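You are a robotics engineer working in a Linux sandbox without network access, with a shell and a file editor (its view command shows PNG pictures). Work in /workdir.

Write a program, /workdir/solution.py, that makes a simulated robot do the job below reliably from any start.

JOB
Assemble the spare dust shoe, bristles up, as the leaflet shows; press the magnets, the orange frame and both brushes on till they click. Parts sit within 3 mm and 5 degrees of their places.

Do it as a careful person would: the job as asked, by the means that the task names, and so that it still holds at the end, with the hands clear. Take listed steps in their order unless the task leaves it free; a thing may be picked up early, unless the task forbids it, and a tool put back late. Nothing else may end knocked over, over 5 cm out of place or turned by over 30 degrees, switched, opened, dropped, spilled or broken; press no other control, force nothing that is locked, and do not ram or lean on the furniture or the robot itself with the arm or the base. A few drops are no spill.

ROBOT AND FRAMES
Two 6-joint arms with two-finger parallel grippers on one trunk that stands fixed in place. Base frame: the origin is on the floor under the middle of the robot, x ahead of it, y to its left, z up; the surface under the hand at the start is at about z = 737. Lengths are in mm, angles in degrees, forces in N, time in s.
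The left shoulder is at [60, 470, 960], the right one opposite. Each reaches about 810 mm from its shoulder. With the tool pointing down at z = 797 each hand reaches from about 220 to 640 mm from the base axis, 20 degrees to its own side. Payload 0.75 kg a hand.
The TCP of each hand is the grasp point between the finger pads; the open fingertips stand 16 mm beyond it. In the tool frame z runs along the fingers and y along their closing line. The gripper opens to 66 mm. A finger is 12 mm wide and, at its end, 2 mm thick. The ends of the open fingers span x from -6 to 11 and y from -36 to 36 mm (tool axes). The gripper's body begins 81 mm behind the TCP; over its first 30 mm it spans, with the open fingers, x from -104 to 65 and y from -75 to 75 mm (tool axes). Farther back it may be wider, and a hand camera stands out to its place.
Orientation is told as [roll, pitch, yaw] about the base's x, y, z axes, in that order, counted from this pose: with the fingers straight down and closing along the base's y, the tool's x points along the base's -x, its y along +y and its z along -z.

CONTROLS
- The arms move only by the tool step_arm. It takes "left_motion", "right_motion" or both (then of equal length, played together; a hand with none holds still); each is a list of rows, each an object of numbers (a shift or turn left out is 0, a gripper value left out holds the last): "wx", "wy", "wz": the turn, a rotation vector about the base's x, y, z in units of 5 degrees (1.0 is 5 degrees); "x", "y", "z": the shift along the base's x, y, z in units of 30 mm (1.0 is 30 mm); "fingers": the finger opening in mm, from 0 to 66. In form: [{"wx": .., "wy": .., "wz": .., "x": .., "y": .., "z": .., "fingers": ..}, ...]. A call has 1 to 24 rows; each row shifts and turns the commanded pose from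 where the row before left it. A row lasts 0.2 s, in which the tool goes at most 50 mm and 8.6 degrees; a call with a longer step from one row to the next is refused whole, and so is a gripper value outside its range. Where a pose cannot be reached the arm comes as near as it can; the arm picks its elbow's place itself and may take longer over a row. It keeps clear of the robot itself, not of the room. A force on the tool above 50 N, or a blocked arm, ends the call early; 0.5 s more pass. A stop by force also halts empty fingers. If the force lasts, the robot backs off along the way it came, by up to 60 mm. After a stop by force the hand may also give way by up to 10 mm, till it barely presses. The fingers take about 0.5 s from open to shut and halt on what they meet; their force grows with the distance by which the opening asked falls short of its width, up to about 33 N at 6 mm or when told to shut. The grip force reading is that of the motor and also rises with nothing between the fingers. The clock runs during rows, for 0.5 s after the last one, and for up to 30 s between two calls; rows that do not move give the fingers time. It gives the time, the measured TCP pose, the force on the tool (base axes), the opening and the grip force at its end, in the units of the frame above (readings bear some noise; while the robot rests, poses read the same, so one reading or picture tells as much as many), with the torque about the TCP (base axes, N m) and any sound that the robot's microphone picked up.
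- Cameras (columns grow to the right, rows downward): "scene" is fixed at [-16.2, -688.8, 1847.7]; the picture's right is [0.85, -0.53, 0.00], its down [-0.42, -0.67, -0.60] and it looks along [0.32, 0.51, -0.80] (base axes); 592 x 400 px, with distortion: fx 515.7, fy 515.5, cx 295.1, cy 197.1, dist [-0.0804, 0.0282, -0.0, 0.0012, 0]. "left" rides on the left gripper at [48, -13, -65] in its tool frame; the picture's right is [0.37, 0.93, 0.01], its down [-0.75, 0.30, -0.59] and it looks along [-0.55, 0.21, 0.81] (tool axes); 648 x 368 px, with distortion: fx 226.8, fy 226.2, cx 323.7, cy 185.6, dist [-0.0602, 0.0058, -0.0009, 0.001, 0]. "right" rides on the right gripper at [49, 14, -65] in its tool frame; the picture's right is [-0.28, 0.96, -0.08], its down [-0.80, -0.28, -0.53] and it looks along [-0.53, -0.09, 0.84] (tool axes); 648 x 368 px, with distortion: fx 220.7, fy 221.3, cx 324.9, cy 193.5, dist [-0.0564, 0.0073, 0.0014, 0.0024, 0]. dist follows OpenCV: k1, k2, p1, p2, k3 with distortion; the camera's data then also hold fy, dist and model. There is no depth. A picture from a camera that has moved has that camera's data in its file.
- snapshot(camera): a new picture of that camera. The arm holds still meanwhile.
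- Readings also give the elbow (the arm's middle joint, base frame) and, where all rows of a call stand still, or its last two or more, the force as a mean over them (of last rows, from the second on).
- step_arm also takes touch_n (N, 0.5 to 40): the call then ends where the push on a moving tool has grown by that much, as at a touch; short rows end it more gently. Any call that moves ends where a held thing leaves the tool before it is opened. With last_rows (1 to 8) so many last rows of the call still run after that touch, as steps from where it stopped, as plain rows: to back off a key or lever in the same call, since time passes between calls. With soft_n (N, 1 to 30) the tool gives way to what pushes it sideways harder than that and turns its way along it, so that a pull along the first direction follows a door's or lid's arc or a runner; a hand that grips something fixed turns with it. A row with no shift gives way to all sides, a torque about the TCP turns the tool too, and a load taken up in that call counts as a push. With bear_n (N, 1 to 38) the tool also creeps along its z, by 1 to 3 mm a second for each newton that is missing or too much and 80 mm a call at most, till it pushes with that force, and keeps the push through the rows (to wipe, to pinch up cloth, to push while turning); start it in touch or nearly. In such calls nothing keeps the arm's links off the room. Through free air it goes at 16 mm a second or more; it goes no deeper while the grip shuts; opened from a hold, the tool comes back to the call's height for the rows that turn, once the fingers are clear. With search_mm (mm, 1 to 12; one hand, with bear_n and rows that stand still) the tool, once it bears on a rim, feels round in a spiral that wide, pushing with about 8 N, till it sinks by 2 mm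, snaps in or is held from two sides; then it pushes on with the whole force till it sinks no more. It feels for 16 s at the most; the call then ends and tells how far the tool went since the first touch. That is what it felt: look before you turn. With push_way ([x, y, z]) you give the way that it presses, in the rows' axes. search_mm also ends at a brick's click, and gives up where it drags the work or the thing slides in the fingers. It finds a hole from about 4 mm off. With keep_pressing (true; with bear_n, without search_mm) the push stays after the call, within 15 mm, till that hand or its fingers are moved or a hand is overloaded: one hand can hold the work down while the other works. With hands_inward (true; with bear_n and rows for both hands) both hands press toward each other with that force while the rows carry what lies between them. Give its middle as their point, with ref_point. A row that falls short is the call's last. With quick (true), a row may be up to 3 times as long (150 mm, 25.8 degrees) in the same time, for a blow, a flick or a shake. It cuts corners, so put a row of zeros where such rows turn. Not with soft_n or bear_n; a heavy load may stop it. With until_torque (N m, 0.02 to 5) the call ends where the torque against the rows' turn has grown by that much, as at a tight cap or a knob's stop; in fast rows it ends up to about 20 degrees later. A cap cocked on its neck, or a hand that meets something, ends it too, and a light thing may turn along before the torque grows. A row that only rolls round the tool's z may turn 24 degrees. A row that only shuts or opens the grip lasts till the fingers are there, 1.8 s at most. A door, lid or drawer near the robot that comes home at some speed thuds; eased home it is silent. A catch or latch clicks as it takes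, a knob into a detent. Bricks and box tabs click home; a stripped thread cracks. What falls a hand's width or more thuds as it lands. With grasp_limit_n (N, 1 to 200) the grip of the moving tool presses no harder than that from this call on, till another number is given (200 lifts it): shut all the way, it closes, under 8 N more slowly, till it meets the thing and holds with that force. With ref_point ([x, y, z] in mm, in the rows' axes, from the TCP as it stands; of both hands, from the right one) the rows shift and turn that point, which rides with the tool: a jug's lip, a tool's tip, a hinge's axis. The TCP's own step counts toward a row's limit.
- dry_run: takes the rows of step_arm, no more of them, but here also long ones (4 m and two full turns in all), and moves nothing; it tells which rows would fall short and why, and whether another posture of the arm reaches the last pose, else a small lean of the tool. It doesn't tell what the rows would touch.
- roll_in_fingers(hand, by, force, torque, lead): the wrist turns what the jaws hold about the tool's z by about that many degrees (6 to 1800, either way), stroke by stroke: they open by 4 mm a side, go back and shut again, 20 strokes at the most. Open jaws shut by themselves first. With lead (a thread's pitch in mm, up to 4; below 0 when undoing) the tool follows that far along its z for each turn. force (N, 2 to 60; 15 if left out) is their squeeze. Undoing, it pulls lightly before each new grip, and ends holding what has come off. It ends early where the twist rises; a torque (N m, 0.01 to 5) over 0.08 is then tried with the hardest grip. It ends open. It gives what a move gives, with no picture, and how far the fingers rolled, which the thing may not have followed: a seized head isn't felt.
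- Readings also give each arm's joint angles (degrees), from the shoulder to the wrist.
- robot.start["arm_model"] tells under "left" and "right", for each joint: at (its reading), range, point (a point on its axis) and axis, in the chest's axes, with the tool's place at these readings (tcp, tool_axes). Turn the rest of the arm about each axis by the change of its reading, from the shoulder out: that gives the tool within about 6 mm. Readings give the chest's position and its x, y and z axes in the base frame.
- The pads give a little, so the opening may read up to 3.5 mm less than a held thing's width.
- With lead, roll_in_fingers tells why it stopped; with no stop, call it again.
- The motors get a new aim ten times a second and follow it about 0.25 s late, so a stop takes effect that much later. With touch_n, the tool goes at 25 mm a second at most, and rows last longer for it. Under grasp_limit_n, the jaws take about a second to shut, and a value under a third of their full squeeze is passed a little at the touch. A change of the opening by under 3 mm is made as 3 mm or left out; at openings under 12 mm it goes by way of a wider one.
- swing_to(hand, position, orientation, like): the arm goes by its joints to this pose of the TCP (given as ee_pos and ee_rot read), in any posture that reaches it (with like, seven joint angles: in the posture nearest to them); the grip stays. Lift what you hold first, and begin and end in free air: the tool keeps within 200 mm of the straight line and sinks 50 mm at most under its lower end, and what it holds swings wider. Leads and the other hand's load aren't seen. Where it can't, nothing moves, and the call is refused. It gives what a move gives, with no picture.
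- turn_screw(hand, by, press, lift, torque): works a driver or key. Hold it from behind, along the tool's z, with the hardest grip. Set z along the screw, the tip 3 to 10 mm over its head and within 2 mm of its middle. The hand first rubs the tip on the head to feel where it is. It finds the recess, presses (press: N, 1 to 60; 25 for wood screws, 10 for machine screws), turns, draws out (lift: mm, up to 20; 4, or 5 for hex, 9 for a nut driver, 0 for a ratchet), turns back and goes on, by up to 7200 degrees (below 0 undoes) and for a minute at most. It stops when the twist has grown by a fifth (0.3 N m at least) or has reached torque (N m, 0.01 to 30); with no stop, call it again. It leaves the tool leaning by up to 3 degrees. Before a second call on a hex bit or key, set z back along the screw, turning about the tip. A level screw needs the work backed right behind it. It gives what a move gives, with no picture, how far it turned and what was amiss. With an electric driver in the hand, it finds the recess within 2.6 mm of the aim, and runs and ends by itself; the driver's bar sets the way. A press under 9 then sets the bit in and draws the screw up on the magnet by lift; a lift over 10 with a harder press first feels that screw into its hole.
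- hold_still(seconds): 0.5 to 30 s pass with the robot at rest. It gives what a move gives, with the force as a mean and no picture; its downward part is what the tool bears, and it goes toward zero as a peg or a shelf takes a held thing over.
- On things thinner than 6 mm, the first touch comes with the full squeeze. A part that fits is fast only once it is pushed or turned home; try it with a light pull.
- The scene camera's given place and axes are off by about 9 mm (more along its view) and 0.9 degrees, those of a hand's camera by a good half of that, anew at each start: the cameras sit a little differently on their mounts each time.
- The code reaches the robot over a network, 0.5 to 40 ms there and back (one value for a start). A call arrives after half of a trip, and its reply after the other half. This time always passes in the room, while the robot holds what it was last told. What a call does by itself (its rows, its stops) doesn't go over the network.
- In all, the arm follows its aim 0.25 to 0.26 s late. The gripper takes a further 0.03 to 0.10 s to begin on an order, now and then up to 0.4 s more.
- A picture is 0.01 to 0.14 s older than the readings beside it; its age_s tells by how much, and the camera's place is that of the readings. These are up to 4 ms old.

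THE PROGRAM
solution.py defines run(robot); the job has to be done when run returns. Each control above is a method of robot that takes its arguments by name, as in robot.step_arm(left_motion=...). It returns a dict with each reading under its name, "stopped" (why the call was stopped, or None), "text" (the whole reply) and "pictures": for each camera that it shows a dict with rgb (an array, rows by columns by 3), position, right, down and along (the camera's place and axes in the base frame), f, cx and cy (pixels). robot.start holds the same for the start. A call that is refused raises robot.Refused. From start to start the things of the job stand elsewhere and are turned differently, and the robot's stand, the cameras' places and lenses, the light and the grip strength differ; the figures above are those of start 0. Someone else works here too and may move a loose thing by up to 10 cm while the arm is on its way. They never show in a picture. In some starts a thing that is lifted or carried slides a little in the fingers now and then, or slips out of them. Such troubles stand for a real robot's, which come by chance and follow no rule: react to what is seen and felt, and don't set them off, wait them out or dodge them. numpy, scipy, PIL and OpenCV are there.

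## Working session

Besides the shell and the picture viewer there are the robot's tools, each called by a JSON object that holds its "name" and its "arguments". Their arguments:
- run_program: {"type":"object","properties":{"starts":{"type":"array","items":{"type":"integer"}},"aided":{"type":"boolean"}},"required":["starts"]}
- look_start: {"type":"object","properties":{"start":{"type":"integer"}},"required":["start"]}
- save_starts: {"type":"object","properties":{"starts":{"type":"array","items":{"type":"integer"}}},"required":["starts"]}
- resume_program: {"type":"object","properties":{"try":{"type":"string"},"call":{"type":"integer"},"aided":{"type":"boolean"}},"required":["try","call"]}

Start 0 reads:
time: 0.0
left_ee_pos: [344.9, 74.6, 1010.5]
left_ee_rot: [1.2, 0.9, -0.3]
left_contact_force: [-0.4, -0.5, -0.1]
left_ft_torque: [-0.01, -0.01, 0.02]
left_opening: 65.9
left_grasp_force: 0.2
left_joint angles: [54.2, 27.9, 0.0, 59.7, 0.1, 93.9, 53.8]
left_elbow: [173.1, 314.0, 1197.1]
right_ee_pos: [317.9, -152.7, 1046.7]
right_ee_rot: [-1.1, 0.8, 0.2]
right_contact_force: [0.2, 0.1, 0.2]
right_ft_torque: [-0.01, -0.04, 0.0]
right_opening: 65.9
right_grasp_force: 0.0
right_joint angles: [50.9, 10.6, 0.0, 78.9, 0.0, 91.9, 50.6]
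right_elbow: [132.0, -382.1, 1244.1]
chest position: [0.1, -0.2, 959.9]
chest axes: [[1.0, -0.0001, 0.0], [0.0001, 1.0, 0.0], [0.0, 0.0, 1.0]]
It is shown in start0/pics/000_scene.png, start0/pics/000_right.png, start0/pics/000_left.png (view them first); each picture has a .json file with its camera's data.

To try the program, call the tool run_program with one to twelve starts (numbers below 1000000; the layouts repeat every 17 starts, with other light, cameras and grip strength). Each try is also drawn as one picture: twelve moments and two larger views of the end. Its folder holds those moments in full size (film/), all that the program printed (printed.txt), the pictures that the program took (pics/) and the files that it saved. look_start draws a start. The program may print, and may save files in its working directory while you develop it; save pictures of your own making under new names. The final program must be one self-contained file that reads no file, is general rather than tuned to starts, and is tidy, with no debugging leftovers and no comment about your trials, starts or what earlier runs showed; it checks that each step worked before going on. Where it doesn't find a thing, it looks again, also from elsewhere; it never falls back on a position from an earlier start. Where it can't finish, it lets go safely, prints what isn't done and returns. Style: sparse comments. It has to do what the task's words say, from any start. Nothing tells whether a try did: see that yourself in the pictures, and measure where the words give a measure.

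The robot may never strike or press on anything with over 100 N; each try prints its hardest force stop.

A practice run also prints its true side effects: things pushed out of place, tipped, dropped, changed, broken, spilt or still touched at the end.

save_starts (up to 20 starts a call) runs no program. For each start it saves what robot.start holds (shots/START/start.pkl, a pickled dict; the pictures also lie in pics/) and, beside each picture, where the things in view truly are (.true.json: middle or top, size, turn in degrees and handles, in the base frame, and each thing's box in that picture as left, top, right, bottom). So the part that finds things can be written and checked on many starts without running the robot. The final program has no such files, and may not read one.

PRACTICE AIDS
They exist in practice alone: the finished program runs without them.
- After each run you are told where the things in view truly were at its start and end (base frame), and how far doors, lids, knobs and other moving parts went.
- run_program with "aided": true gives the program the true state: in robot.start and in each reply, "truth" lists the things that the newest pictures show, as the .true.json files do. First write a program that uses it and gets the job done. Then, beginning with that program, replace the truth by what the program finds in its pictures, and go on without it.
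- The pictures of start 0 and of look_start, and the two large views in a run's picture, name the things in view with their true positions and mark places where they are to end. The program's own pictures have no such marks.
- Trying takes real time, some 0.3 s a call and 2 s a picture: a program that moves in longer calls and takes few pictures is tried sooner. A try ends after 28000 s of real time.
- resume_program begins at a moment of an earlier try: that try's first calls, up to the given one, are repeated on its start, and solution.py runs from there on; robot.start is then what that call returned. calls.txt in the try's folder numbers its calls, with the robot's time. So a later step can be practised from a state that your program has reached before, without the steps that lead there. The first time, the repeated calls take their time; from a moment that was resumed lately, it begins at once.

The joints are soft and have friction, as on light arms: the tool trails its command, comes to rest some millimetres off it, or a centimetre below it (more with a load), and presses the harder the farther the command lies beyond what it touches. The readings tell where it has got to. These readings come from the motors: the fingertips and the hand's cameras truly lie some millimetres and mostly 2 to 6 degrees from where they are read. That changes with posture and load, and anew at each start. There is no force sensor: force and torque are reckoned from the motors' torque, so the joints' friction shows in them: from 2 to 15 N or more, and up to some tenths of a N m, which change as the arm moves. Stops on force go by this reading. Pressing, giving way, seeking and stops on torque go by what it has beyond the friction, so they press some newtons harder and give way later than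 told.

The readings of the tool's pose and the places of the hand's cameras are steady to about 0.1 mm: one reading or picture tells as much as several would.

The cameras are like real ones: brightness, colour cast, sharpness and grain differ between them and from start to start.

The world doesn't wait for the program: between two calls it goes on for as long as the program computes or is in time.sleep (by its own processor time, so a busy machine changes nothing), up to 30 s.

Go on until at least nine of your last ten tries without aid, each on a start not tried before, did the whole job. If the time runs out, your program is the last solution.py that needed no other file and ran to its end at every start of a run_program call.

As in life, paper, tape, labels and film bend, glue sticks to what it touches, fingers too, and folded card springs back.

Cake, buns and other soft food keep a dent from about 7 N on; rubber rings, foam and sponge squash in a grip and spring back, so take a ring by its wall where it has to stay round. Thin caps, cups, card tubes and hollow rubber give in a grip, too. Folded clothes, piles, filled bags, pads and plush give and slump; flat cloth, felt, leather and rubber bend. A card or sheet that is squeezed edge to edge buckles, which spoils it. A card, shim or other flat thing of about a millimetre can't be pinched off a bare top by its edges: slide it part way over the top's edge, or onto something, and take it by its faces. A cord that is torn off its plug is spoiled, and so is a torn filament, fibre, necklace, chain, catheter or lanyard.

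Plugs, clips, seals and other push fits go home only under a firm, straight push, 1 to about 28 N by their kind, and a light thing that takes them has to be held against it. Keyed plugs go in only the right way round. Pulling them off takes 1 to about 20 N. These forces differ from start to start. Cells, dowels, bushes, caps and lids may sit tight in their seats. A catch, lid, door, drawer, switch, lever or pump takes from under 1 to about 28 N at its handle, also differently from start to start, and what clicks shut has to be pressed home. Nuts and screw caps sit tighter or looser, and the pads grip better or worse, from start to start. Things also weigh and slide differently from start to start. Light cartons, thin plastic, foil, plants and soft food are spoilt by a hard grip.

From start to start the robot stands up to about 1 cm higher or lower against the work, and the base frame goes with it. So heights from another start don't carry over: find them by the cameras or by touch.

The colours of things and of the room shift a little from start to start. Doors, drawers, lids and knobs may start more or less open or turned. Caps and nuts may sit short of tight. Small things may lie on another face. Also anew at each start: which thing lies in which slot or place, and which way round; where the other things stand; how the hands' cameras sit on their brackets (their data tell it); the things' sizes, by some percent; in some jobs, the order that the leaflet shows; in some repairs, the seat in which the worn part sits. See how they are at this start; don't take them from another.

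```bash
cd /workdir; ls -laR . | head -50; cat start0/pics/*.json; nproc; free -g; python3 -c "import cv2, scipy, numpy; print(cv2.__version__, scipy.__version__, numpy.__version__)"
```

```text
.:
total 16
drwxr-xr-x  4 agent agent 4096 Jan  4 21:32 .
drwxr-xr-x 22 root  root  4096 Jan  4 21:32 ..
drwxr-xr-x  2 agent agent 4096 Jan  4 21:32 pics
drwxr-xr-x  3 agent agent 4096 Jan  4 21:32 start0

./pics:
total 8
drwxr-xr-x 2 agent agent 4096 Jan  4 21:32 .
drwxr-xr-x 4 agent agent 4096 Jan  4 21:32 ..

./start0:
total 12
drwxr-xr-x 3 agent agent 4096 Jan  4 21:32 .
drwxr-xr-x 4 agent agent 4096 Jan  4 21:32 ..
drwxr-xr-x 2 agent agent 4096 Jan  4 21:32 pics

./start0/pics:
total 984
drwxr-xr-x 2 agent agent   4096 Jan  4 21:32 .
drwxr-xr-x 3 agent agent   4096 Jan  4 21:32 ..
-rw-r--r-- 1 agent agent    273 Jan  1  1970 000_left.json
-rw-r--r-- 1 agent agent 369576 Jan  1  1970 000_left.png
-rw-r--r-- 1 agent agent    276 Jan  1  1970 000_right.json
-rw-r--r-- 1 agent agent 311228 Jan  1  1970 000_right.png
-rw-r--r-- 1 agent agent    272 Jan  1  1970 000_scene.json
-rw-r--r-- 1 agent agent 299279 Jan  1  1970 000_scene.png
{"position": [297.6, 60.6, 1075.8], "right": [-0.3633, 0.9315, 0.0178], "down": [0.7621, 0.2861, 0.5807], "along": [0.5359, 0.2245, -0.8139], "f": 226.8, "cx": 323.7, "cy": 185.6, "fy": 226.2, "dist": [-0.0602, 0.0058, -0.0009, 0.001, 0], "model": "radial", "age_s": 0.093}{"position": [270.7, -138.1, 1113.2], "right": [0.2804, 0.9583, 0.0547], "down": [0.8084, -0.2665, 0.5249], "along": [0.5176, -0.1029, -0.8494], "f": 220.7, "cx": 324.9, "cy": 193.5, "fy": 221.3, "dist": [-0.0564, 0.0073, 0.0014, 0.0024, 0], "model": "radial", "age_s": 0.106}{"position": [-16.2, -688.8, 1847.7], "right": [0.8465, -0.5323, 0.0], "down": [-0.424, -0.6743, -0.6046], "along":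 [0.3218, 0.5118, -0.7965], "f": 515.7, "cx": 295.1, "cy": 197.1, "fy": 515.5, "dist": [-0.0804, 0.0282, -0.0, 0.0012, 0], "model": "radial", "age_s": 0.102}2
               total        used        free      shared  buff/cache   available
Mem:               3           0           3           0           0           3
Swap:              0           0           0
4.12.0 1.16.1 2.3.5
```

View /workdir/start0/pics/000_scene.png

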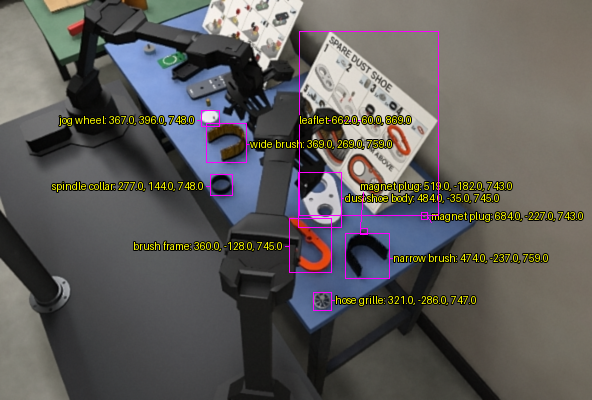

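View /workdir/start0/pics/000_right.png

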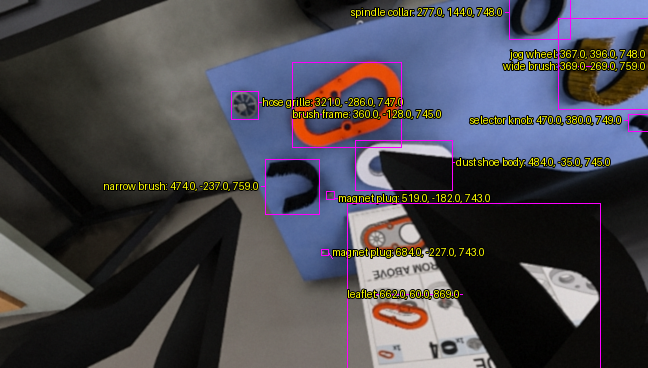

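View /workdir/start0/pics/000_left.png

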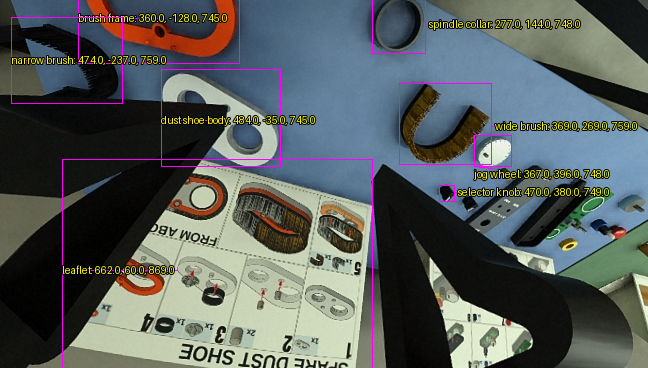

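{"name": "save_starts", "arguments": {"starts": [0,1,2,3,4,5,6,7,8,9,10,11,12,13,14,15,16]}}

```text
shots/0: start.pkl, pics/000_scene.true.json, pics/000_right.true.json, pics/000_left.true.json
shots/1: start.pkl, pics/000_scene.true.json, pics/000_right.true.json, pics/000_left.true.json
shots/2: start.pkl, pics/000_scene.true.json, pics/000_right.true.json, pics/000_left.true.json
shots/3: start.pkl, pics/000_scene.true.json, pics/000_right.true.json, pics/000_left.true.json
shots/4: start.pkl, pics/000_scene.true.json, pics/000_right.true.json, pics/000_left.true.json
shots/5: start.pkl, pics/000_scene.true.json, pics/000_right.true.json, pics/000_left.true.json
shots/6: start.pkl, pics/000_scene.true.json, pics/000_right.true.json, pics/000_left.true.json
shots/7: start.pkl, pics/000_scene.true.json, pics/000_right.true.json, pics/000_left.true.json
shots/8: start.pkl, pics/000_scene.true.json, pics/000_right.true.json, pics/000_left.true.json
shots/9: start.pkl, pics/000_scene.true.json, pics/000_right.true.json, pics/000_left.true.json
shots/10: start.pkl, pics/000_scene.true.json, pics/000_right.true.json, pics/000_left.true.json
shots/11: start.pkl, pics/000_scene.true.json, pics/000_right.true.json, pics/000_left.true.json
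shots/12: start.pkl, pics/000_scene.true.json, pics/000_right.true.json, pics/000_left.true.json
shots/13: start.pkl, pics/000_scene.true.json, pics/000_right.true.json, pics/000_left.true.json
shots/14: start.pkl, pics/000_scene.true.json, pics/000_right.true.json, pics/000_left.true.json
shots/15: start.pkl, pics/000_scene.true.json, pics/000_right.true.json, pics/000_left.true.json
shots/16: start.pkl, pics/000_scene.true.json, pics/000_right.true.json, pics/000_left.true.json
```

```bash
cd /workdir; ls shots/0 shots/0/pics; cat shots/0/pics/000_scene.true.json; echo; cat shots/0/pics/000_left.true.json; echo; python3 -c "
import pickle
d=pickle.load(open('shots/0/start.pkl','rb'))
for k,v in d.items():
    if k=='pictures':
        for c,p in v.items():
            print(c,{a:(b if a!='rgb' else b.shape) for a,b in p.items()})
    else: print(k,':',v)
"
```

```text
shots/0:
pics
start.pkl

shots/0/pics:
000_left.json
000_left.png
000_left.true.json
000_right.json
000_right.png
000_right.true.json
000_scene.json
000_scene.png
000_scene.true.json
{"time_s": 0.0, "things": [{"name": "dust shoe body", "centre": [484.0, -35.0, 745.0], "size": [181.0, 103.0, 16.0], "yaw": -109.0, "tilt": 0, "foot_top_z": [737.0, 753.0], "box": [298, 172, 341, 227]}, {"name": "spindle collar", "centre": [277.0, 144.0, 748.0], "size": [56.0, 56.0, 22.0], "yaw": 3.0, "tilt": 0, "foot_top_z": [737.0, 759.0], "box": [210, 174, 232, 195]}, {"name": "hose grille", "centre": [321.0, -286.0, 747.0], "size": [43.0, 43.0, 21.0], "yaw": 130.0, "tilt": 0, "foot_top_z": [737.0, 758.0], "box": [313, 292, 331, 310]}, {"name": "magnet plug", "centre": [519.0, -182.0, 743.0], "size": [12.0, 12.0, 15.0], "yaw": 120.0, "tilt": 90, "foot_top_z": [737.0, 749.0], "box": [360, 228, 367, 234]}, {"name": "magnet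 plug", "centre": [684.0, -227.0, 743.0], "size": [12.0, 12.0, 15.0], "yaw": 26.0, "tilt": 90, "foot_top_z": [737.0, 749.0], "box": [421, 212, 427, 219]}, {"name": "brush frame", "centre": [360.0, -128.0, 745.0], "size": [181.0, 103.0, 17.0], "yaw": -77.0, "tilt": 0, "foot_top_z": [737.0, 754.0], "box": [289, 218, 331, 272]}, {"name": "wide brush", "centre": [369.0, 269.0, 759.0], "size": [96.0, 103.0, 44.0], "yaw": -179.0, "tilt": 0, "foot_top_z": [737.0, 781.0], "box": [206, 123, 246, 162]}, {"name": "narrow brush", "centre": [474.0, -237.0, 759.0], "size": [83.0, 93.0, 44.0], "yaw": 93.0, "tilt": 0, "foot_top_z": [737.0, 781.0], "box": [345, 233, 389, 278]}, {"name": "leaflet", "centre": [662.0, 60.0, 869.0], "size": [420.0, 193.0, 265.0], "yaw": -88.0, "tilt": 0, "foot_top_z": [737.0, 1002.0], "box": [299, 31, 438, 215]}, {"name": "jog wheel", "centre": [367.0, 396.0, 748.0], "size": [55.0, 55.0, 23.0], "yaw": -65.0, "tilt": 0, "foot_top_z": [737.0, 760.0], "box": [201, 110, 219, 126]}, {"name": "selector knob", "centre": [470.0, 380.0, 749.0], "size": [21.0, 23.0, 24.0], "yaw": -90.0, "tilt": 0, "foot_top_z": [737.0, 761.0]}]}
{"time_s": 0.0, "things": [{"name": "dust shoe body", "centre": [484.0, -35.0, 745.0], "size": [181.0, 103.0, 16.0], "yaw": -109.0, "tilt": 0, "foot_top_z": [737.0, 753.0], "box": [161, 69, 280, 166]}, {"name": "spindle collar", "centre": [277.0, 144.0, 748.0], "size": [56.0, 56.0, 22.0], "yaw": 3.0, "tilt": 0, "foot_top_z": [737.0, 759.0], "box": [372, -5, 425, 53]}, {"name": "hose grille", "centre": [321.0, -286.0, 747.0], "size": [43.0, 43.0, 21.0], "yaw": 130.0, "tilt": 0, "foot_top_z": [737.0, 758.0]}, {"name": "magnet plug", "centre": [519.0, -182.0, 743.0], "size": [12.0, 12.0, 15.0], "yaw": 120.0, "tilt": 90, "foot_top_z": [737.0, 749.0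]}, {"name": "magnet plug", "centre": [684.0, -227.0, 743.0], "size": [12.0, 12.0, 15.0], "yaw": 26.0, "tilt": 90, "foot_top_z": [737.0, 749.0]}, {"name": "brush frame", "centre": [360.0, -128.0, 745.0], "size": [181.0, 103.0, 17.0], "yaw": -77.0, "tilt": 0, "foot_top_z": [737.0, 754.0], "box": [78, -22, 239, 63]}, {"name": "wide brush", "centre": [369.0, 269.0, 759.0], "size": [96.0, 103.0, 44.0], "yaw": -179.0, "tilt": 0, "foot_top_z": [737.0, 781.0], "box": [399, 83, 491, 164]}, {"name": "narrow brush", "centre": [474.0, -237.0, 759.0], "size": [83.0, 93.0, 44.0], "yaw": 93.0, "tilt": 0, "foot_top_z": [737.0, 781.0], "box": [11, 17, 122, 103]}, {"name": "leaflet", "centre": [662.0, 60.0, 869.0], "size": [420.0, 193.0, 265.0], "yaw": -88.0, "tilt": 0, "foot_top_z": [737.0, 1002.0], "box": [62, 159, 372, 381]}, {"name": "jog wheel", "centre": [367.0, 396.0, 748.0], "size": [55.0, 55.0, 23.0], "yaw": -65.0, "tilt": 0, "foot_top_z": [737.0, 760.0], "box": [474, 135, 511, 166]}, {"name": "selector knob", "centre": [470.0, 380.0, 749.0], "size": [21.0, 23.0, 24.0], "yaw": -90.0, "tilt": 0, "foot_top_z": [737.0, 761.0], "box": [439, 185, 454, 201]}]}
stopped : None
text : time: 0.0
left_ee_pos: [344.9, 74.6, 1010.5]
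left_ee_rot: [1.2, 0.9, -0.3]
left_contact_force: [-0.4, -0.5, -0.1]
left_ft_torque: [-0.01, -0.01, 0.02]
left_opening: 65.9
left_grasp_force: 0.2
left_joint angles: [54.2, 27.9, 0.0, 59.7, 0.1, 93.9, 53.8]
left_elbow: [173.1, 314.0, 1197.1]
right_ee_pos: [317.9, -152.7, 1046.7]
right_ee_rot: [-1.1, 0.8, 0.2]
right_contact_force: [0.2, 0.1, 0.2]
right_ft_torque: [-0.01, -0.04, 0.0]
right_opening: 65.9
right_grasp_force: 0.0
right_joint angles: [50.9, 10.6, 0.0, 78.9, 0.0, 91.9, 50.6]
right_elbow: [132.0, -382.1, 1244.1]
chest position: [0.1, -0.2, 959.9]
chest axes: [[1.0, -0.0001, 0.0], [0.0001, 1.0, 0.0], [0.0, 0.0, 1.0]]
time : 0.0
left_ee_pos : [344.9, 74.6, 1010.5]
left_ee_rot : [1.2, 0.9, -0.3]
left_contact_force : [-0.4, -0.5, -0.1]
left_ft_torque : [-0.01, -0.01, 0.02]
left_opening : 65.9
left_grasp_force : 0.2
left_joint angles : [54.2, 27.9, 0.0, 59.7, 0.1, 93.9, 53.8]
left_elbow : [173.1, 314.0, 1197.1]
right_ee_pos : [317.9, -152.7, 1046.7]
right_ee_rot : [-1.1, 0.8, 0.2]
right_contact_force : [0.2, 0.1, 0.2]
right_ft_torque : [-0.01, -0.04, 0.0]
right_opening : 65.9
right_grasp_force : 0.0
right_joint angles : [50.9, 10.6, 0.0, 78.9, 0.0, 91.9, 50.6]
right_elbow : [132.0, -382.1, 1244.1]
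chest position : [0.1, -0.2, 959.9]
chest axes : [[1.0, -0.0001, 0.0], [0.0001, 1.0, 0.0], [0.0, 0.0, 1.0]]
scene {'position': array([ -16.2, -688.8, 1847.7]), 'right': array([ 0.8465, -0.5323,  0.    ]), 'down': array([-0.424 , -0.6743, -0.6046]), 'along': array([ 0.3218,  0.5118, -0.7965]), 'f': 515.7, 'cx': 295.1, 'cy': 197.1, 'fy': 515.5, 'dist': array([-0.0804,  0.0282, -0.    ,  0.0012,  0.    ]), 'model': 'radial', 'age_s': 0.102, 'rgb': (400, 592, 3)}
right {'position': array([ 270.7, -138.1, 1113.2]), 'right': array([0.2804, 0.9583, 0.0547]), 'down': array([ 0.8084, -0.2665,  0.5249]), 'along': array([ 0.5176, -0.1029, -0.8494]), 'f': 220.7, 'cx': 324.9, 'cy': 193.5, 'fy': 221.3, 'dist': array([-0.0564,  0.0073,  0.0014,  0.0024,  0.    ]), 'model': 'radial', 'age_s': 0.106, 'rgb': (368, 648, 3)}
left {'position': array([ 297.6,   60.6, 1075.8]), 'right': array([-0.3633,  0.9315,  0.0178]), 'down': array([0.7621, 0.2861, 0.5807]), 'along': array([ 0.5359,  0.2245, -0.8139]), 'f': 226.8, 'cx': 323.7, 'cy': 185.6, 'fy': 226.2, 'dist': array([-0.0602,  0.0058, -0.0009,  0.001 ,  0.    ]), 'model': 'radial', 'age_s': 0.093, 'rgb': (368, 648, 3)}
arm_model : {'left': {'at': [54.19, 27.88, 0.0, 59.7, 0.07, 93.93, 53.84], 'range': [[-175.0, 175.0], [-104.0, 70.0], [0.0, 0.0], [2.0, 178.0], [-175.0, 175.0], [-105.0, 126.0], [-175.0, 175.0]], 'point': [[60.0, 470.0, -48.1], [60.0, 470.0, 0.0], [60.0, 470.0, 0.0], [172.9, 313.5, 237.3], [289.8, 151.5, 245.8], [348.2, 70.5, 250.0], [346.5, 72.6, 145.3]], 'axis': [[0.0, 0.0, -1.0], [0.811, 0.5851, 0.0], [0.0, 0.0, 0.0], [0.811, 0.5851, 0.0], [-0.5846, 0.8103, -0.0422], [0.811, 0.585, -0.0013], [0.0165, -0.0207, 0.9996]], 'slides': [False, False, False, False, False, False, False], 'tcp': [345.0, 74.6, 50.3], 'tool_axes': [[-0.9999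, 0.0053, 0.0159], [0.0057, 0.9998, 0.0206], [-0.0157, 0.0207, -0.9997]]}, 'right': {'at': [50.89, 10.58, 0.0, 78.95, 0.01, 91.85, 50.58], 'range': [[-175.0, 175.0], [-104.0, 70.0], [0.0, 0.0], [2.0, 178.0], [-175.0, 175.0], [-105.0, 126.0], [-175.0, 175.0]], 'point': [[60.0, -470.0, -48.0], [60.0, -470.0, 0.0], [60.0, -470.0, 0.0], [131.7, -381.8, 284.0], [257.9, -226.7, 285.6], [320.9, -149.1, 286.4], [319.3, -151.0, 181.7]], 'axis': [[0.0, 0.0, 1.0], [-0.7759, 0.6309, 0.0], [0.0, 0.0, 0.0], [-0.7759, 0.6309, 0.0], [0.6309, 0.7759, 0.0082], [-0.7759, 0.6309, 0.0002], [-0.0154, -0.0186, -0.9997]], 'slides': [False, False, False, False, False, False, False], 'tcp': [317.9, -152.8, 86.7], 'tool_axes': [[-0.9999, -0.0044, 0.0147], [-0.0047, 0.9998, -0.0185], [-0.0146, -0.0186, -0.9997]]}}
```

```bash
cd /workdir; python3 -c "
import json,glob,pickle
for s in range(17):
    seen={}
    print('--',s, end=' ')
    d=pickle.load(open(f'shots/{s}/start.pkl','rb'))
    print(d['left_ee_pos'],d['right_ee_pos'],d['pictures']['scene']['position'], d['chest position'])
    al=[]
    for c in ['scene','left','right']:
        for t in json.load(open(f'shots/{s}/pics/000_{c}.true.json'))['things']:
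            k=(t['name'],tuple(t['centre']))
            if k not in seen:
                seen[k]=1; print('  ',t['name'],t['centre'],t['size'],t['yaw'],t['tilt'],t['foot_top_z'])
"
python3 -c "
from PIL import Image
for k,ss in enumerate([range(0,9),range(9,17)]):
    W=Image.new('RGB',(592*3,400*3))
    for i,s in enumerate(ss):
        W.paste(Image.open(f'/workdir/shots/{s}/pics/000_scene.png'),((i%3)*592,(i//3)*400))
    W.save(f'/tmp/sc{k}.png')
"
```

```text
-- 0 [344.9, 74.6, 1010.5] [317.9, -152.7, 1046.7] [ -16.2 -688.8 1847.7] [0.1, -0.2, 959.9]
   dust shoe body [484.0, -35.0, 745.0] [181.0, 103.0, 16.0] -109.0 0 [737.0, 753.0]
   spindle collar [277.0, 144.0, 748.0] [56.0, 56.0, 22.0] 3.0 0 [737.0, 759.0]
   hose grille [321.0, -286.0, 747.0] [43.0, 43.0, 21.0] 130.0 0 [737.0, 758.0]
   magnet plug [519.0, -182.0, 743.0] [12.0, 12.0, 15.0] 120.0 90 [737.0, 749.0]
   magnet plug [684.0, -227.0, 743.0] [12.0, 12.0, 15.0] 26.0 90 [737.0, 749.0]
   brush frame [360.0, -128.0, 745.0] [181.0, 103.0, 17.0] -77.0 0 [737.0, 754.0]
   wide brush [369.0, 269.0, 759.0] [96.0, 103.0, 44.0] -179.0 0 [737.0, 781.0]
   narrow brush [474.0, -237.0, 759.0] [83.0, 93.0, 44.0] 93.0 0 [737.0, 781.0]
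   leaflet [662.0, 60.0, 869.0] [420.0, 193.0, 265.0] -88.0 0 [737.0, 1002.0]
   jog wheel [367.0, 396.0, 748.0] [55.0, 55.0, 23.0] -65.0 0 [737.0, 760.0]
   selector knob [470.0, 380.0, 749.0] [21.0, 23.0, 24.0] -90.0 0 [737.0, 761.0]
-- 1 [280.4, 71.5, 1053.9] [320.7, -146.6, 1055.0] [-129.3 -324.1 1356.2] [0.1, 0.3, 960.1]
   dust shoe body [450.0, 79.0, 741.0] [178.0, 101.0, 16.0] -91.0 0 [734.0, 749.0]
   spindle collar [362.0, 233.0, 744.0] [56.0, 56.0, 21.0] -103.0 0 [734.0, 755.0]
   hose grille [422.0, -123.0, 744.0] [42.0, 42.0, 20.0] 21.0 0 [734.0, 754.0]
   magnet plug [394.0, -57.0, 740.0] [12.0, 12.0, 15.0] -61.0 90 [734.0, 745.0]
   magnet plug [442.0, -77.0, 740.0] [12.0, 12.0, 15.0] 155.0 90 [734.0, 745.0]
   brush frame [324.0, 57.0, 742.0] [178.0, 101.0, 17.0] -100.0 0 [734.0, 750.0]
   wide brush [328.0, -127.0, 756.0] [95.0, 101.0, 44.0] -169.0 0 [734.0, 777.0]
   narrow brush [495.0, 342.0, 756.0] [82.0, 92.0, 44.0] 9.0 0 [734.0, 777.0]
   leaflet [656.0, -1.0, 866.0] [420.0, 193.0, 265.0] -101.0 0 [734.0, 999.0]
-- 2 [278.5, 79.6, 1060.9] [260.5, -126.0, 1074.7] [ 278.2 -631.8 1435.2] [-0.1, 0.1, 960.0]
   dust shoe body [573.0, -4.0, 744.0] [182.0, 103.0, 16.0] -82.0 0 [736.0, 752.0]
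   spindle collar [469.0, 125.0, 747.0] [57.0, 57.0, 22.0] -27.0 0 [736.0, 758.0]
   hose grille [399.0, -274.0, 746.0] [43.0, 43.0, 21.0] 1.0 0 [736.0, 757.0]
   magnet plug [346.0, 15.0, 742.0] [12.0, 12.0, 15.0] -31.0 90 [736.0, 748.0]
   magnet plug [424.0, -208.0, 742.0] [12.0, 12.0, 15.0] -49.0 90 [736.0, 748.0]
   brush frame [424.0, -8.0, 744.0] [182.0, 103.0, 17.0] -103.0 0 [736.0, 753.0]
   wide brush [595.0, 208.0, 758.0] [97.0, 103.0, 45.0] 98.0 0 [736.0, 781.0]
   narrow brush [551.0, -201.0, 758.0] [84.0, 94.0, 45.0] 20.0 0 [736.0, 781.0]
-- 3 [374.3, 186.0, 981.1] [329.5, -125.3, 988.4] [ 187.2  277.3 1715.9] [-0.1, 0.1, 960.0]
   dust shoe body [556.0, 84.0, 748.0] [179.0, 102.0, 16.0] -80.0 0 [740.0, 756.0]
   spindle collar [479.0, 392.0, 751.0] [56.0, 56.0, 21.0] 176.0 0 [740.0, 762.0]
   hose grille [446.0, -109.0, 751.0] [42.0, 42.0, 21.0] -82.0 0 [740.0, 761.0]
   magnet plug [622.0, -97.0, 746.0] [12.0, 12.0, 15.0] -36.0 90 [740.0, 752.0]
   magnet plug [352.0, -5.0, 746.0] [12.0, 12.0, 15.0] -103.0 90 [740.0, 752.0]
   brush frame [405.0, 101.0, 749.0] [179.0, 102.0, 17.0] -86.0 0 [740.0, 757.0]
   wide brush [540.0, 260.0, 762.0] [95.0, 102.0, 44.0] -110.0 0 [740.0, 784.0]
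   narrow brush [537.0, -84.0, 762.0] [82.0, 92.0, 44.0] -84.0 0 [740.0, 784.0]
   leaflet [760.0, 161.0, 873.0] [420.0, 193.0, 265.0] -91.0 0 [740.0, 1006.0]
   selector knob [579.0, 507.0, 751.0] [19.0, 21.0, 22.0] -71.0 0 [740.0, 763.0]
-- 4 [428.0, 389.2, 1008.8] [285.1, -38.2, 1073.9] [ 137.7  166.4 1708.1] [0.1, -0.1, 960.2]
   dust shoe body [461.0, 158.0, 747.0] [182.0, 104.0, 16.0] -78.0 0 [739.0, 755.0]
   spindle collar [274.0, 334.0, 750.0] [57.0, 57.0, 22.0] 48.0 0 [739.0, 761.0]
   hose grille [321.0, -35.0, 749.0] [43.0, 43.0, 21.0] -176.0 0 [739.0, 760.0]
   magnet plug [377.0, -17.0, 745.0] [12.0, 12.0, 15.0] -13.0 90 [739.0, 751.0]
   magnet plug [377.0, -80.0, 745.0] [12.0, 12.0, 15.0] 122.0 90 [739.0, 751.0]
   brush frame [317.0, 127.0, 747.0] [182.0, 104.0, 17.0] -94.0 0 [739.0, 756.0]
   wide brush [421.0, 383.0, 761.0] [97.0, 104.0, 45.0] 88.0 0 [739.0, 784.0]
   narrow brush [458.0, -68.0, 761.0] [84.0, 94.0, 45.0] 162.0 0 [739.0, 784.0]
   selector knob [500.0, 500.0, 751.0] [21.0, 23.0, 25.0] -46.0 0 [739.0, 763.0]
   selector knob [437.0, 524.0, 751.0] [21.0, 23.0, 25.0] -105.0 0 [739.0, 763.0]
   crank handle [417.0, 574.0, 750.0] [14.0, 14.0, 22.0] -124.0 0 [739.0, 761.0]
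   jog wheel [271.0, 561.0, 751.0] [55.0, 55.0, 23.0] -102.0 0 [739.0, 762.0]
   front shell [337.0, 650.0, 746.0] [64.0, 183.0, 14.0] -89.0 0 [739.0, 753.0]
   leaflet [658.0, 130.0, 872.0] [420.0, 193.0, 265.0] -83.0 0 [739.0, 1004.0]
   leaflet [583.0, 767.0, 872.0] [420.0, 193.0, 265.0] -83.0 0 [739.0, 1004.0]
-- 5 [341.8, 88.7, 1008.8] [380.7, -168.8, 987.7] [ -31.8 -297.9 1428.1] [-0.0, -0.1, 960.0]
   dust shoe body [576.0, 57.0, 746.0] [170.0, 97.0, 15.0] -88.0 0 [739.0, 754.0]
   spindle collar [570.0, 340.0, 749.0] [53.0, 53.0, 20.0] -16.0 0 [739.0, 759.0]
   hose grille [434.0, -20.0, 748.0] [40.0, 40.0, 20.0] 64.0 0 [739.0, 758.0]
   magnet plug [354.0, -135.0, 744.0] [11.0, 11.0, 14.0] 19.0 90 [739.0, 750.0]
   magnet plug [491.0, -193.0, 744.0] [11.0, 11.0, 14.0] 160.0 90 [739.0, 750.0]
   brush frame [426.0, 120.0, 747.0] [170.0, 97.0, 16.0] 100.0 0 [739.0, 754.0]
   wide brush [541.0, -93.0, 760.0] [90.0, 97.0, 42.0] 135.0 0 [739.0, 780.0]
   narrow brush [416.0, 319.0, 760.0] [78.0, 88.0, 42.0] 113.0 0 [739.0, 780.0]
   leaflet [753.0, 56.0, 871.0] [420.0, 193.0, 265.0] -93.0 0 [739.0, 1004.0]
-- 6 [379.8, 379.1, 1032.6] [350.5, -5.0, 948.6] [ 240.9  851.1 1139.9] [0.1, -0.0, 960.0]
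   dust shoe body [545.0, 104.0, 750.0] [175.0, 99.0, 15.0] -92.0 0 [742.0, 757.0]
   spindle collar [573.0, -66.0, 752.0] [55.0, 55.0, 21.0] -9.0 0 [742.0, 763.0]
   hose grille [484.0, 333.0, 752.0] [41.0, 41.0, 20.0] -2.0 0 [742.0, 762.0]
   magnet plug [467.0, -34.0, 748.0] [11.0, 11.0, 14.0] -167.0 90 [742.0, 753.0]
   magnet plug [350.0, -36.0, 748.0] [11.0, 11.0, 14.0] 116.0 90 [742.0, 753.0]
   brush frame [423.0, 138.0, 750.0] [175.0, 99.0, 16.0] -89.0 0 [742.0, 758.0]
   wide brush [589.0, 299.0, 763.0] [93.0, 99.0, 43.0] -82.0 0 [742.0, 785.0]
   narrow brush [449.0, -115.0, 763.0] [81.0, 90.0, 43.0] 157.0 0 [742.0, 785.0]
   jog wheel [521.0, 511.0, 754.0] [56.0, 56.0, 24.0] -43.0 0 [742.0, 766.0]
   crank handle [608.0, 506.0, 753.0] [14.0, 14.0, 23.0] -59.0 0 [742.0, 765.0]
   selector knob [658.0, 436.0, 754.0] [21.0, 23.0, 25.0] -147.0 0 [742.0, 767.0]
   front shell [594.0, 625.0, 749.0] [64.0, 185.0, 14.0] -96.0 0 [742.0, 756.0]
   leaflet [773.0, 47.0, 875.0] [420.0, 193.0, 265.0] -97.0 0 [742.0, 1007.0]
   selector knob [678.0, 548.0, 754.0] [21.0, 23.0, 25.0] -94.0 0 [742.0, 767.0]
-- 7 [356.5, 219.2, 1040.5] [344.0, -74.1, 1016.8] [-104.9  496.7 1505.9] [-0.0, -0.0, 960.0]
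   dust shoe body [496.0, 67.0, 738.0] [181.0, 103.0, 16.0] -124.0 0 [730.0, 746.0]
   spindle collar [351.0, -149.0, 741.0] [57.0, 57.0, 22.0] 66.0 0 [730.0, 752.0]
   hose grille [334.0, 257.0, 741.0] [43.0, 43.0, 21.0] 145.0 0 [730.0, 751.0]
   magnet plug [291.0, -102.0, 736.0] [12.0, 12.0, 15.0] -11.0 90 [730.0, 742.0]
   magnet plug [264.0, -7.0, 736.0] [12.0, 12.0, 15.0] -145.0 90 [730.0, 742.0]
   brush frame [347.0, 28.0, 739.0] [181.0, 103.0, 17.0] 96.0 0 [730.0, 747.0]
   wide brush [489.0, -164.0, 752.0] [96.0, 103.0, 44.0] 34.0 0 [730.0, 775.0]
   narrow brush [456.0, 268.0, 752.0] [83.0, 93.0, 44.0] 44.0 0 [730.0, 775.0]
   selector knob [551.0, 401.0, 742.0] [21.0, 22.0, 24.0] -114.0 0 [730.0, 754.0]
   leaflet [699.0, 63.0, 863.0] [420.0, 193.0, 265.0] -93.0 0 [730.0, 996.0]
   crank handle [424.0, 528.0, 741.0] [14.0, 14.0, 22.0] -80.0 0 [730.0, 752.0]
   jog wheel [343.0, 547.0, 742.0] [54.0, 54.0, 23.0] -134.0 0 [730.0, 753.0]
-- 8 [378.1, 177.0, 980.4] [360.7, -209.4, 1006.0] [ 256.3 -623.7 1431. ] [0.1, 0.1, 960.0]
   dust shoe body [479.0, -9.0, 752.0] [180.0, 102.0, 16.0] -87.0 0 [744.0, 760.0]
   spindle collar [316.0, 250.0, 755.0] [56.0, 56.0, 22.0] -132.0 0 [744.0, 765.0]
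   hose grille [363.0, -242.0, 754.0] [43.0, 43.0, 21.0] -166.0 0 [744.0, 764.0]
   magnet plug [389.0, -189.0, 750.0] [12.0, 12.0, 15.0] 64.0 90 [744.0, 756.0]
   magnet plug [447.0, -139.0, 750.0] [12.0, 12.0, 15.0] 176.0 90 [744.0, 756.0]
   brush frame [357.0, 78.0, 752.0] [180.0, 102.0, 17.0] 90.0 0 [744.0, 761.0]
   wide brush [394.0, 307.0, 766.0] [96.0, 102.0, 44.0] 89.0 0 [744.0, 788.0]
   narrow brush [462.0, -226.0, 766.0] [83.0, 93.0, 44.0] 118.0 0 [744.0, 788.0]
   crank handle [444.0, 429.0, 754.0] [13.0, 13.0, 21.0] -47.0 0 [744.0, 765.0]
   selector knob [559.0, 378.0, 755.0] [20.0, 22.0, 23.0] -127.0 0 [744.0, 767.0]
   jog wheel [329.0, 451.0, 755.0] [52.0, 52.0, 22.0] -105.0 0 [744.0, 766.0]
   leaflet [687.0, -30.0, 876.0] [420.0, 193.0, 265.0] -83.0 0 [744.0, 1009.0]
   front shell [429.0, 530.0, 750.0] [60.0, 173.0, 13.0] -90.0 0 [744.0, 757.0]
-- 9 [381.1, 169.3, 981.9] [333.5, -114.4, 1042.1] [-128.1 -880.2 1355.4] [-0.0, -0.1, 960.0]
   dust shoe body [475.0, 80.0, 757.0] [176.0, 100.0, 15.0] 74.0 0 [750.0, 765.0]
   spindle collar [322.0, 297.0, 760.0] [55.0, 55.0, 21.0] 85.0 0 [750.0, 771.0]
   hose grille [340.0, -166.0, 760.0] [42.0, 42.0, 20.0] 20.0 0 [749.0, 770.0]
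   magnet plug [440.0, -190.0, 755.0] [12.0, 12.0, 14.0] -59.0 90 [749.0, 761.0]
   magnet plug [391.0, -172.0, 755.0] [12.0, 12.0, 14.0] 130.0 90 [749.0, 761.0]
   brush frame [341.0, 132.0, 758.0] [176.0, 100.0, 16.0] 76.0 0 [749.0, 766.0]
   wide brush [459.0, 297.0, 771.0] [94.0, 100.0, 43.0] -73.0 0 [749.0, 793.0]
   narrow brush [399.0, -105.0, 771.0] [81.0, 91.0, 43.0] -88.0 0 [750.0, 793.0]
   leaflet [710.0, 29.0, 882.0] [420.0, 193.0, 265.0] -91.0 0 [749.0, 1015.0]
   selector knob [495.0, 459.0, 761.0] [21.0, 22.0, 24.0] -48.0 0 [750.0, 773.0]
   crank handle [465.0, 489.0, 760.0] [13.0, 13.0, 22.0] -74.0 0 [750.0, 771.0]
   jog wheel [353.0, 516.0, 761.0] [54.0, 54.0, 23.0] -108.0 0 [750.0, 772.0]
-- 10 [348.1, 54.0, 974.2] [393.3, -310.5, 1003.8] [-230.6  466.9 1322.5] [-0.0, 0.1, 960.0]
   dust shoe body [359.0, 104.0, 743.0] [170.0, 96.0, 15.0] -107.0 0 [736.0, 750.0]
   spindle collar [236.0, 240.0, 746.0] [53.0, 53.0, 20.0] -77.0 0 [736.0, 756.0]
   hose grille [259.0, -147.0, 745.0] [40.0, 40.0, 19.0] -49.0 0 [736.0, 755.0]
   magnet plug [390.0, -95.0, 741.0] [11.0, 11.0, 14.0] -43.0 90 [736.0, 747.0]
   magnet plug [341.0, -227.0, 741.0] [11.0, 11.0, 14.0] -32.0 90 [736.0, 747.0]
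   brush frame [241.0, -8.0, 743.0] [170.0, 96.0, 16.0] 106.0 0 [736.0, 751.0]
   wide brush [422.0, -155.0, 756.0] [90.0, 96.0, 42.0] -81.0 0 [736.0, 777.0]
   narrow brush [351.0, 263.0, 756.0] [78.0, 88.0, 42.0] 103.0 0 [736.0, 777.0]
   leaflet [584.0, 57.0, 868.0] [420.0, 193.0, 265.0] -84.0 0 [736.0, 1001.0]
   selector knob [416.0, 402.0, 747.0] [19.0, 21.0, 22.0] -62.0 0 [736.0, 758.0]
-- 11 [414.9, 231.1, 968.0] [316.4, -156.5, 1058.5] [ 230.4 -628.3 1304.2] [-0.2, -0.1, 959.9]
   dust shoe body [551.0, 54.0, 740.0] [179.0, 102.0, 16.0] -96.0 0 [732.0, 748.0]
   spindle collar [373.0, 322.0, 743.0] [56.0, 56.0, 22.0] 55.0 0 [732.0, 754.0]
   hose grille [377.0, -188.0, 742.0] [42.0, 42.0, 21.0] 95.0 0 [732.0, 753.0]
   magnet plug [423.0, -51.0, 738.0] [12.0, 12.0, 15.0] 163.0 90 [732.0, 744.0]
   magnet plug [442.0, -115.0, 738.0] [12.0, 12.0, 15.0] -118.0 90 [732.0, 744.0]
   brush frame [398.0, 71.0, 740.0] [179.0, 102.0, 17.0] -101.0 0 [732.0, 749.0]
   wide brush [529.0, 317.0, 754.0] [95.0, 102.0, 44.0] 59.0 0 [732.0, 776.0]
   narrow brush [568.0, -120.0, 754.0] [83.0, 93.0, 44.0] 85.0 0 [732.0, 776.0]
   crank handle [485.0, 468.0, 742.0] [12.0, 12.0, 20.0] -101.0 0 [732.0, 752.0]
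   selector knob [574.0, 466.0, 743.0] [19.0, 20.0, 22.0] -75.0 0 [732.0, 754.0]
   jog wheel [421.0, 528.0, 743.0] [49.0, 49.0, 21.0] -55.0 0 [732.0, 753.0]
   leaflet [762.0, 158.0, 865.0] [420.0, 193.0, 265.0] -90.0 0 [732.0, 997.0]
   selector knob [598.0, 513.0, 743.0] [19.0, 20.0, 22.0] -83.0 0 [732.0, 754.0]
   front shell [548.0, 601.0, 738.0] [57.0, 163.0, 12.0] -78.0 0 [732.0, 744.0]
-- 12 [401.6, 368.0, 978.1] [347.6, -44.5, 953.5] [-118.1 -439.2 1333.2] [0.0, 0.1, 960.0]
   dust shoe body [425.0, 59.0, 754.0] [181.0, 103.0, 16.0] -85.0 0 [746.0, 762.0]
   spindle collar [433.0, 383.0, 757.0] [56.0, 56.0, 22.0] 68.0 0 [746.0, 768.0]
   hose grille [290.0, -46.0, 756.0] [43.0, 43.0, 21.0] 4.0 0 [746.0, 767.0]
   magnet plug [331.0, -162.0, 752.0] [12.0, 12.0, 15.0] 116.0 90 [746.0, 758.0]
   magnet plug [473.0, 202.0, 752.0] [12.0, 12.0, 15.0] -138.0 90 [746.0, 758.0]
   brush frame [300.0, 94.0, 754.0] [181.0, 103.0, 17.0] -90.0 0 [746.0, 763.0]
   wide brush [362.0, 289.0, 768.0] [96.0, 103.0, 44.0] 40.0 0 [746.0, 790.0]
   narrow brush [396.0, -121.0, 768.0] [83.0, 93.0, 44.0] -60.0 0 [746.0, 790.0]
   jog wheel [341.0, 484.0, 757.0] [51.0, 51.0, 22.0] -72.0 0 [746.0, 768.0]
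   selector knob [500.0, 479.0, 757.0] [20.0, 21.0, 23.0] -111.0 0 [746.0, 769.0]
   crank handle [506.0, 546.0, 756.0] [13.0, 13.0, 21.0] -39.0 0 [746.0, 767.0]
   selector knob [547.0, 515.0, 757.0] [20.0, 21.0, 23.0] -48.0 0 [746.0, 769.0]
   leaflet [644.0, 98.0, 878.0] [420.0, 193.0, 265.0] -94.0 0 [746.0, 1011.0]
   front shell [419.0, 634.0, 752.0] [59.0, 170.0, 13.0] -99.0 0 [746.0, 759.0]
   controller case [416.0, 728.0, 756.0] [59.0, 186.0, 20.0] -96.0 0 [746.0, 766.0]
-- 13 [337.8, 103.0, 1007.8] [326.6, -134.1, 1055.5] [ 239.3 -547.7 1466.2] [0.1, 0.1, 959.9]
   dust shoe body [539.0, 24.0, 756.0] [180.0, 102.0, 16.0] -94.0 0 [748.0, 764.0]
   spindle collar [364.0, 215.0, 759.0] [56.0, 56.0, 22.0] -12.0 0 [748.0, 770.0]
   hose grille [522.0, -249.0, 759.0] [42.0, 42.0, 21.0] 70.0 0 [748.0, 769.0]
   magnet plug [584.0, -116.0, 754.0] [12.0, 12.0, 15.0] 118.0 90 [748.0, 760.0]
   magnet plug [441.0, -88.0, 754.0] [12.0, 12.0, 15.0] 14.0 90 [748.0, 760.0]
   brush frame [362.0, 73.0, 757.0] [180.0, 102.0, 17.0] -3.0 0 [748.0, 765.0]
   wide brush [507.0, 206.0, 770.0] [96.0, 102.0, 44.0] -90.0 0 [748.0, 793.0]
   narrow brush [471.0, -168.0, 770.0] [83.0, 93.0, 44.0] 7.0 0 [748.0, 793.0]
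   jog wheel [348.0, 416.0, 759.0] [48.0, 48.0, 20.0] -112.0 0 [748.0, 769.0]
   leaflet [724.0, -25.0, 881.0] [420.0, 193.0, 265.0] -91.0 0 [748.0, 1014.0]
-- 14 [331.4, 255.6, 1077.9] [346.9, -56.9, 1027.8] [   8.6  900.4 1230.4] [-0.1, -0.0, 960.0]
   dust shoe body [464.0, 112.0, 752.0] [181.0, 103.0, 16.0] -116.0 0 [744.0, 760.0]
   spindle collar [291.0, 287.0, 755.0] [57.0, 57.0, 22.0] -50.0 0 [744.0, 766.0]
   hose grille [388.0, -52.0, 754.0] [43.0, 43.0, 21.0] 28.0 0 [744.0, 765.0]
   magnet plug [533.0, -12.0, 750.0] [12.0, 12.0, 15.0] 112.0 90 [744.0, 756.0]
   magnet plug [272.0, -72.0, 750.0] [12.0, 12.0, 15.0] 66.0 90 [744.0, 756.0]
   brush frame [330.0, 100.0, 752.0] [181.0, 103.0, 17.0] -88.0 0 [744.0, 761.0]
   wide brush [404.0, 401.0, 766.0] [96.0, 103.0, 45.0] 69.0 0 [744.0, 789.0]
   narrow brush [493.0, -157.0, 766.0] [84.0, 94.0, 45.0] -142.0 0 [744.0, 789.0]
   crank handle [425.0, 491.0, 755.0] [14.0, 14.0, 22.0] -57.0 0 [744.0, 766.0]
   leaflet [669.0, 128.0, 877.0] [420.0, 193.0, 265.0] -88.0 0 [744.0, 1009.0]
   jog wheel [327.0, 534.0, 756.0] [55.0, 55.0, 23.0] -123.0 0 [744.0, 767.0]
   selector knob [527.0, 462.0, 756.0] [21.0, 23.0, 24.0] -139.0 0 [744.0, 768.0]
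-- 15 [311.0, 169.6, 1075.6] [279.1, -71.6, 1055.6] [  54.8  724.7 1379.3] [0.0, 0.0, 959.8]
   dust shoe body [486.0, 78.0, 757.0] [172.0, 98.0, 15.0] -92.0 0 [749.0, 764.0]
   spindle collar [516.0, 234.0, 760.0] [54.0, 54.0, 21.0] -82.0 0 [749.0, 770.0]
   hose grille [359.0, -185.0, 759.0] [41.0, 41.0, 20.0] 0.0 0 [749.0, 769.0]
   magnet plug [277.0, 92.0, 755.0] [11.0, 11.0, 14.0] -71.0 90 [749.0, 760.0]
   magnet plug [577.0, 70.0, 755.0] [11.0, 11.0, 14.0] 135.0 90 [749.0, 760.0]
   brush frame [354.0, 101.0, 757.0] [172.0, 98.0, 16.0] -107.0 0 [749.0, 765.0]
   wide brush [512.0, 362.0, 770.0] [92.0, 98.0, 42.0] -88.0 0 [749.0, 792.0]
   narrow brush [493.0, -161.0, 770.0] [79.0, 89.0, 42.0] -16.0 0 [749.0, 792.0]
-- 16 [348.0, 56.6, 970.6] [350.0, -228.1, 1033.2] [  28.  1067.5 1326.9] [0.0, 0.1, 960.2]
   dust shoe body [513.0, 18.0, 744.0] [170.0, 96.0, 15.0] -100.0 0 [737.0, 752.0]
   spindle collar [391.0, 303.0, 747.0] [53.0, 53.0, 20.0] 5.0 0 [737.0, 757.0]
   hose grille [400.0, -208.0, 747.0] [40.0, 40.0, 19.0] 116.0 0 [737.0, 756.0]
   magnet plug [460.0, -216.0, 742.0] [11.0, 11.0, 14.0] 87.0 90 [737.0, 748.0]
   brush frame [364.0, -77.0, 745.0] [170.0, 96.0, 16.0] -107.0 0 [737.0, 753.0]
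   wide brush [498.0, -143.0, 758.0] [90.0, 96.0, 42.0] -114.0 0 [737.0, 779.0]
   narrow brush [441.0, 180.0, 758.0] [78.0, 88.0, 42.0] 57.0 0 [737.0, 779.0]
   leaflet [681.0, 99.0, 870.0] [420.0, 193.0, 265.0] -88.0 0 [737.0, 1002.0]
   jog wheel [333.0, 445.0, 747.0] [50.0, 50.0, 21.0] -73.0 0 [737.0, 758.0]
```

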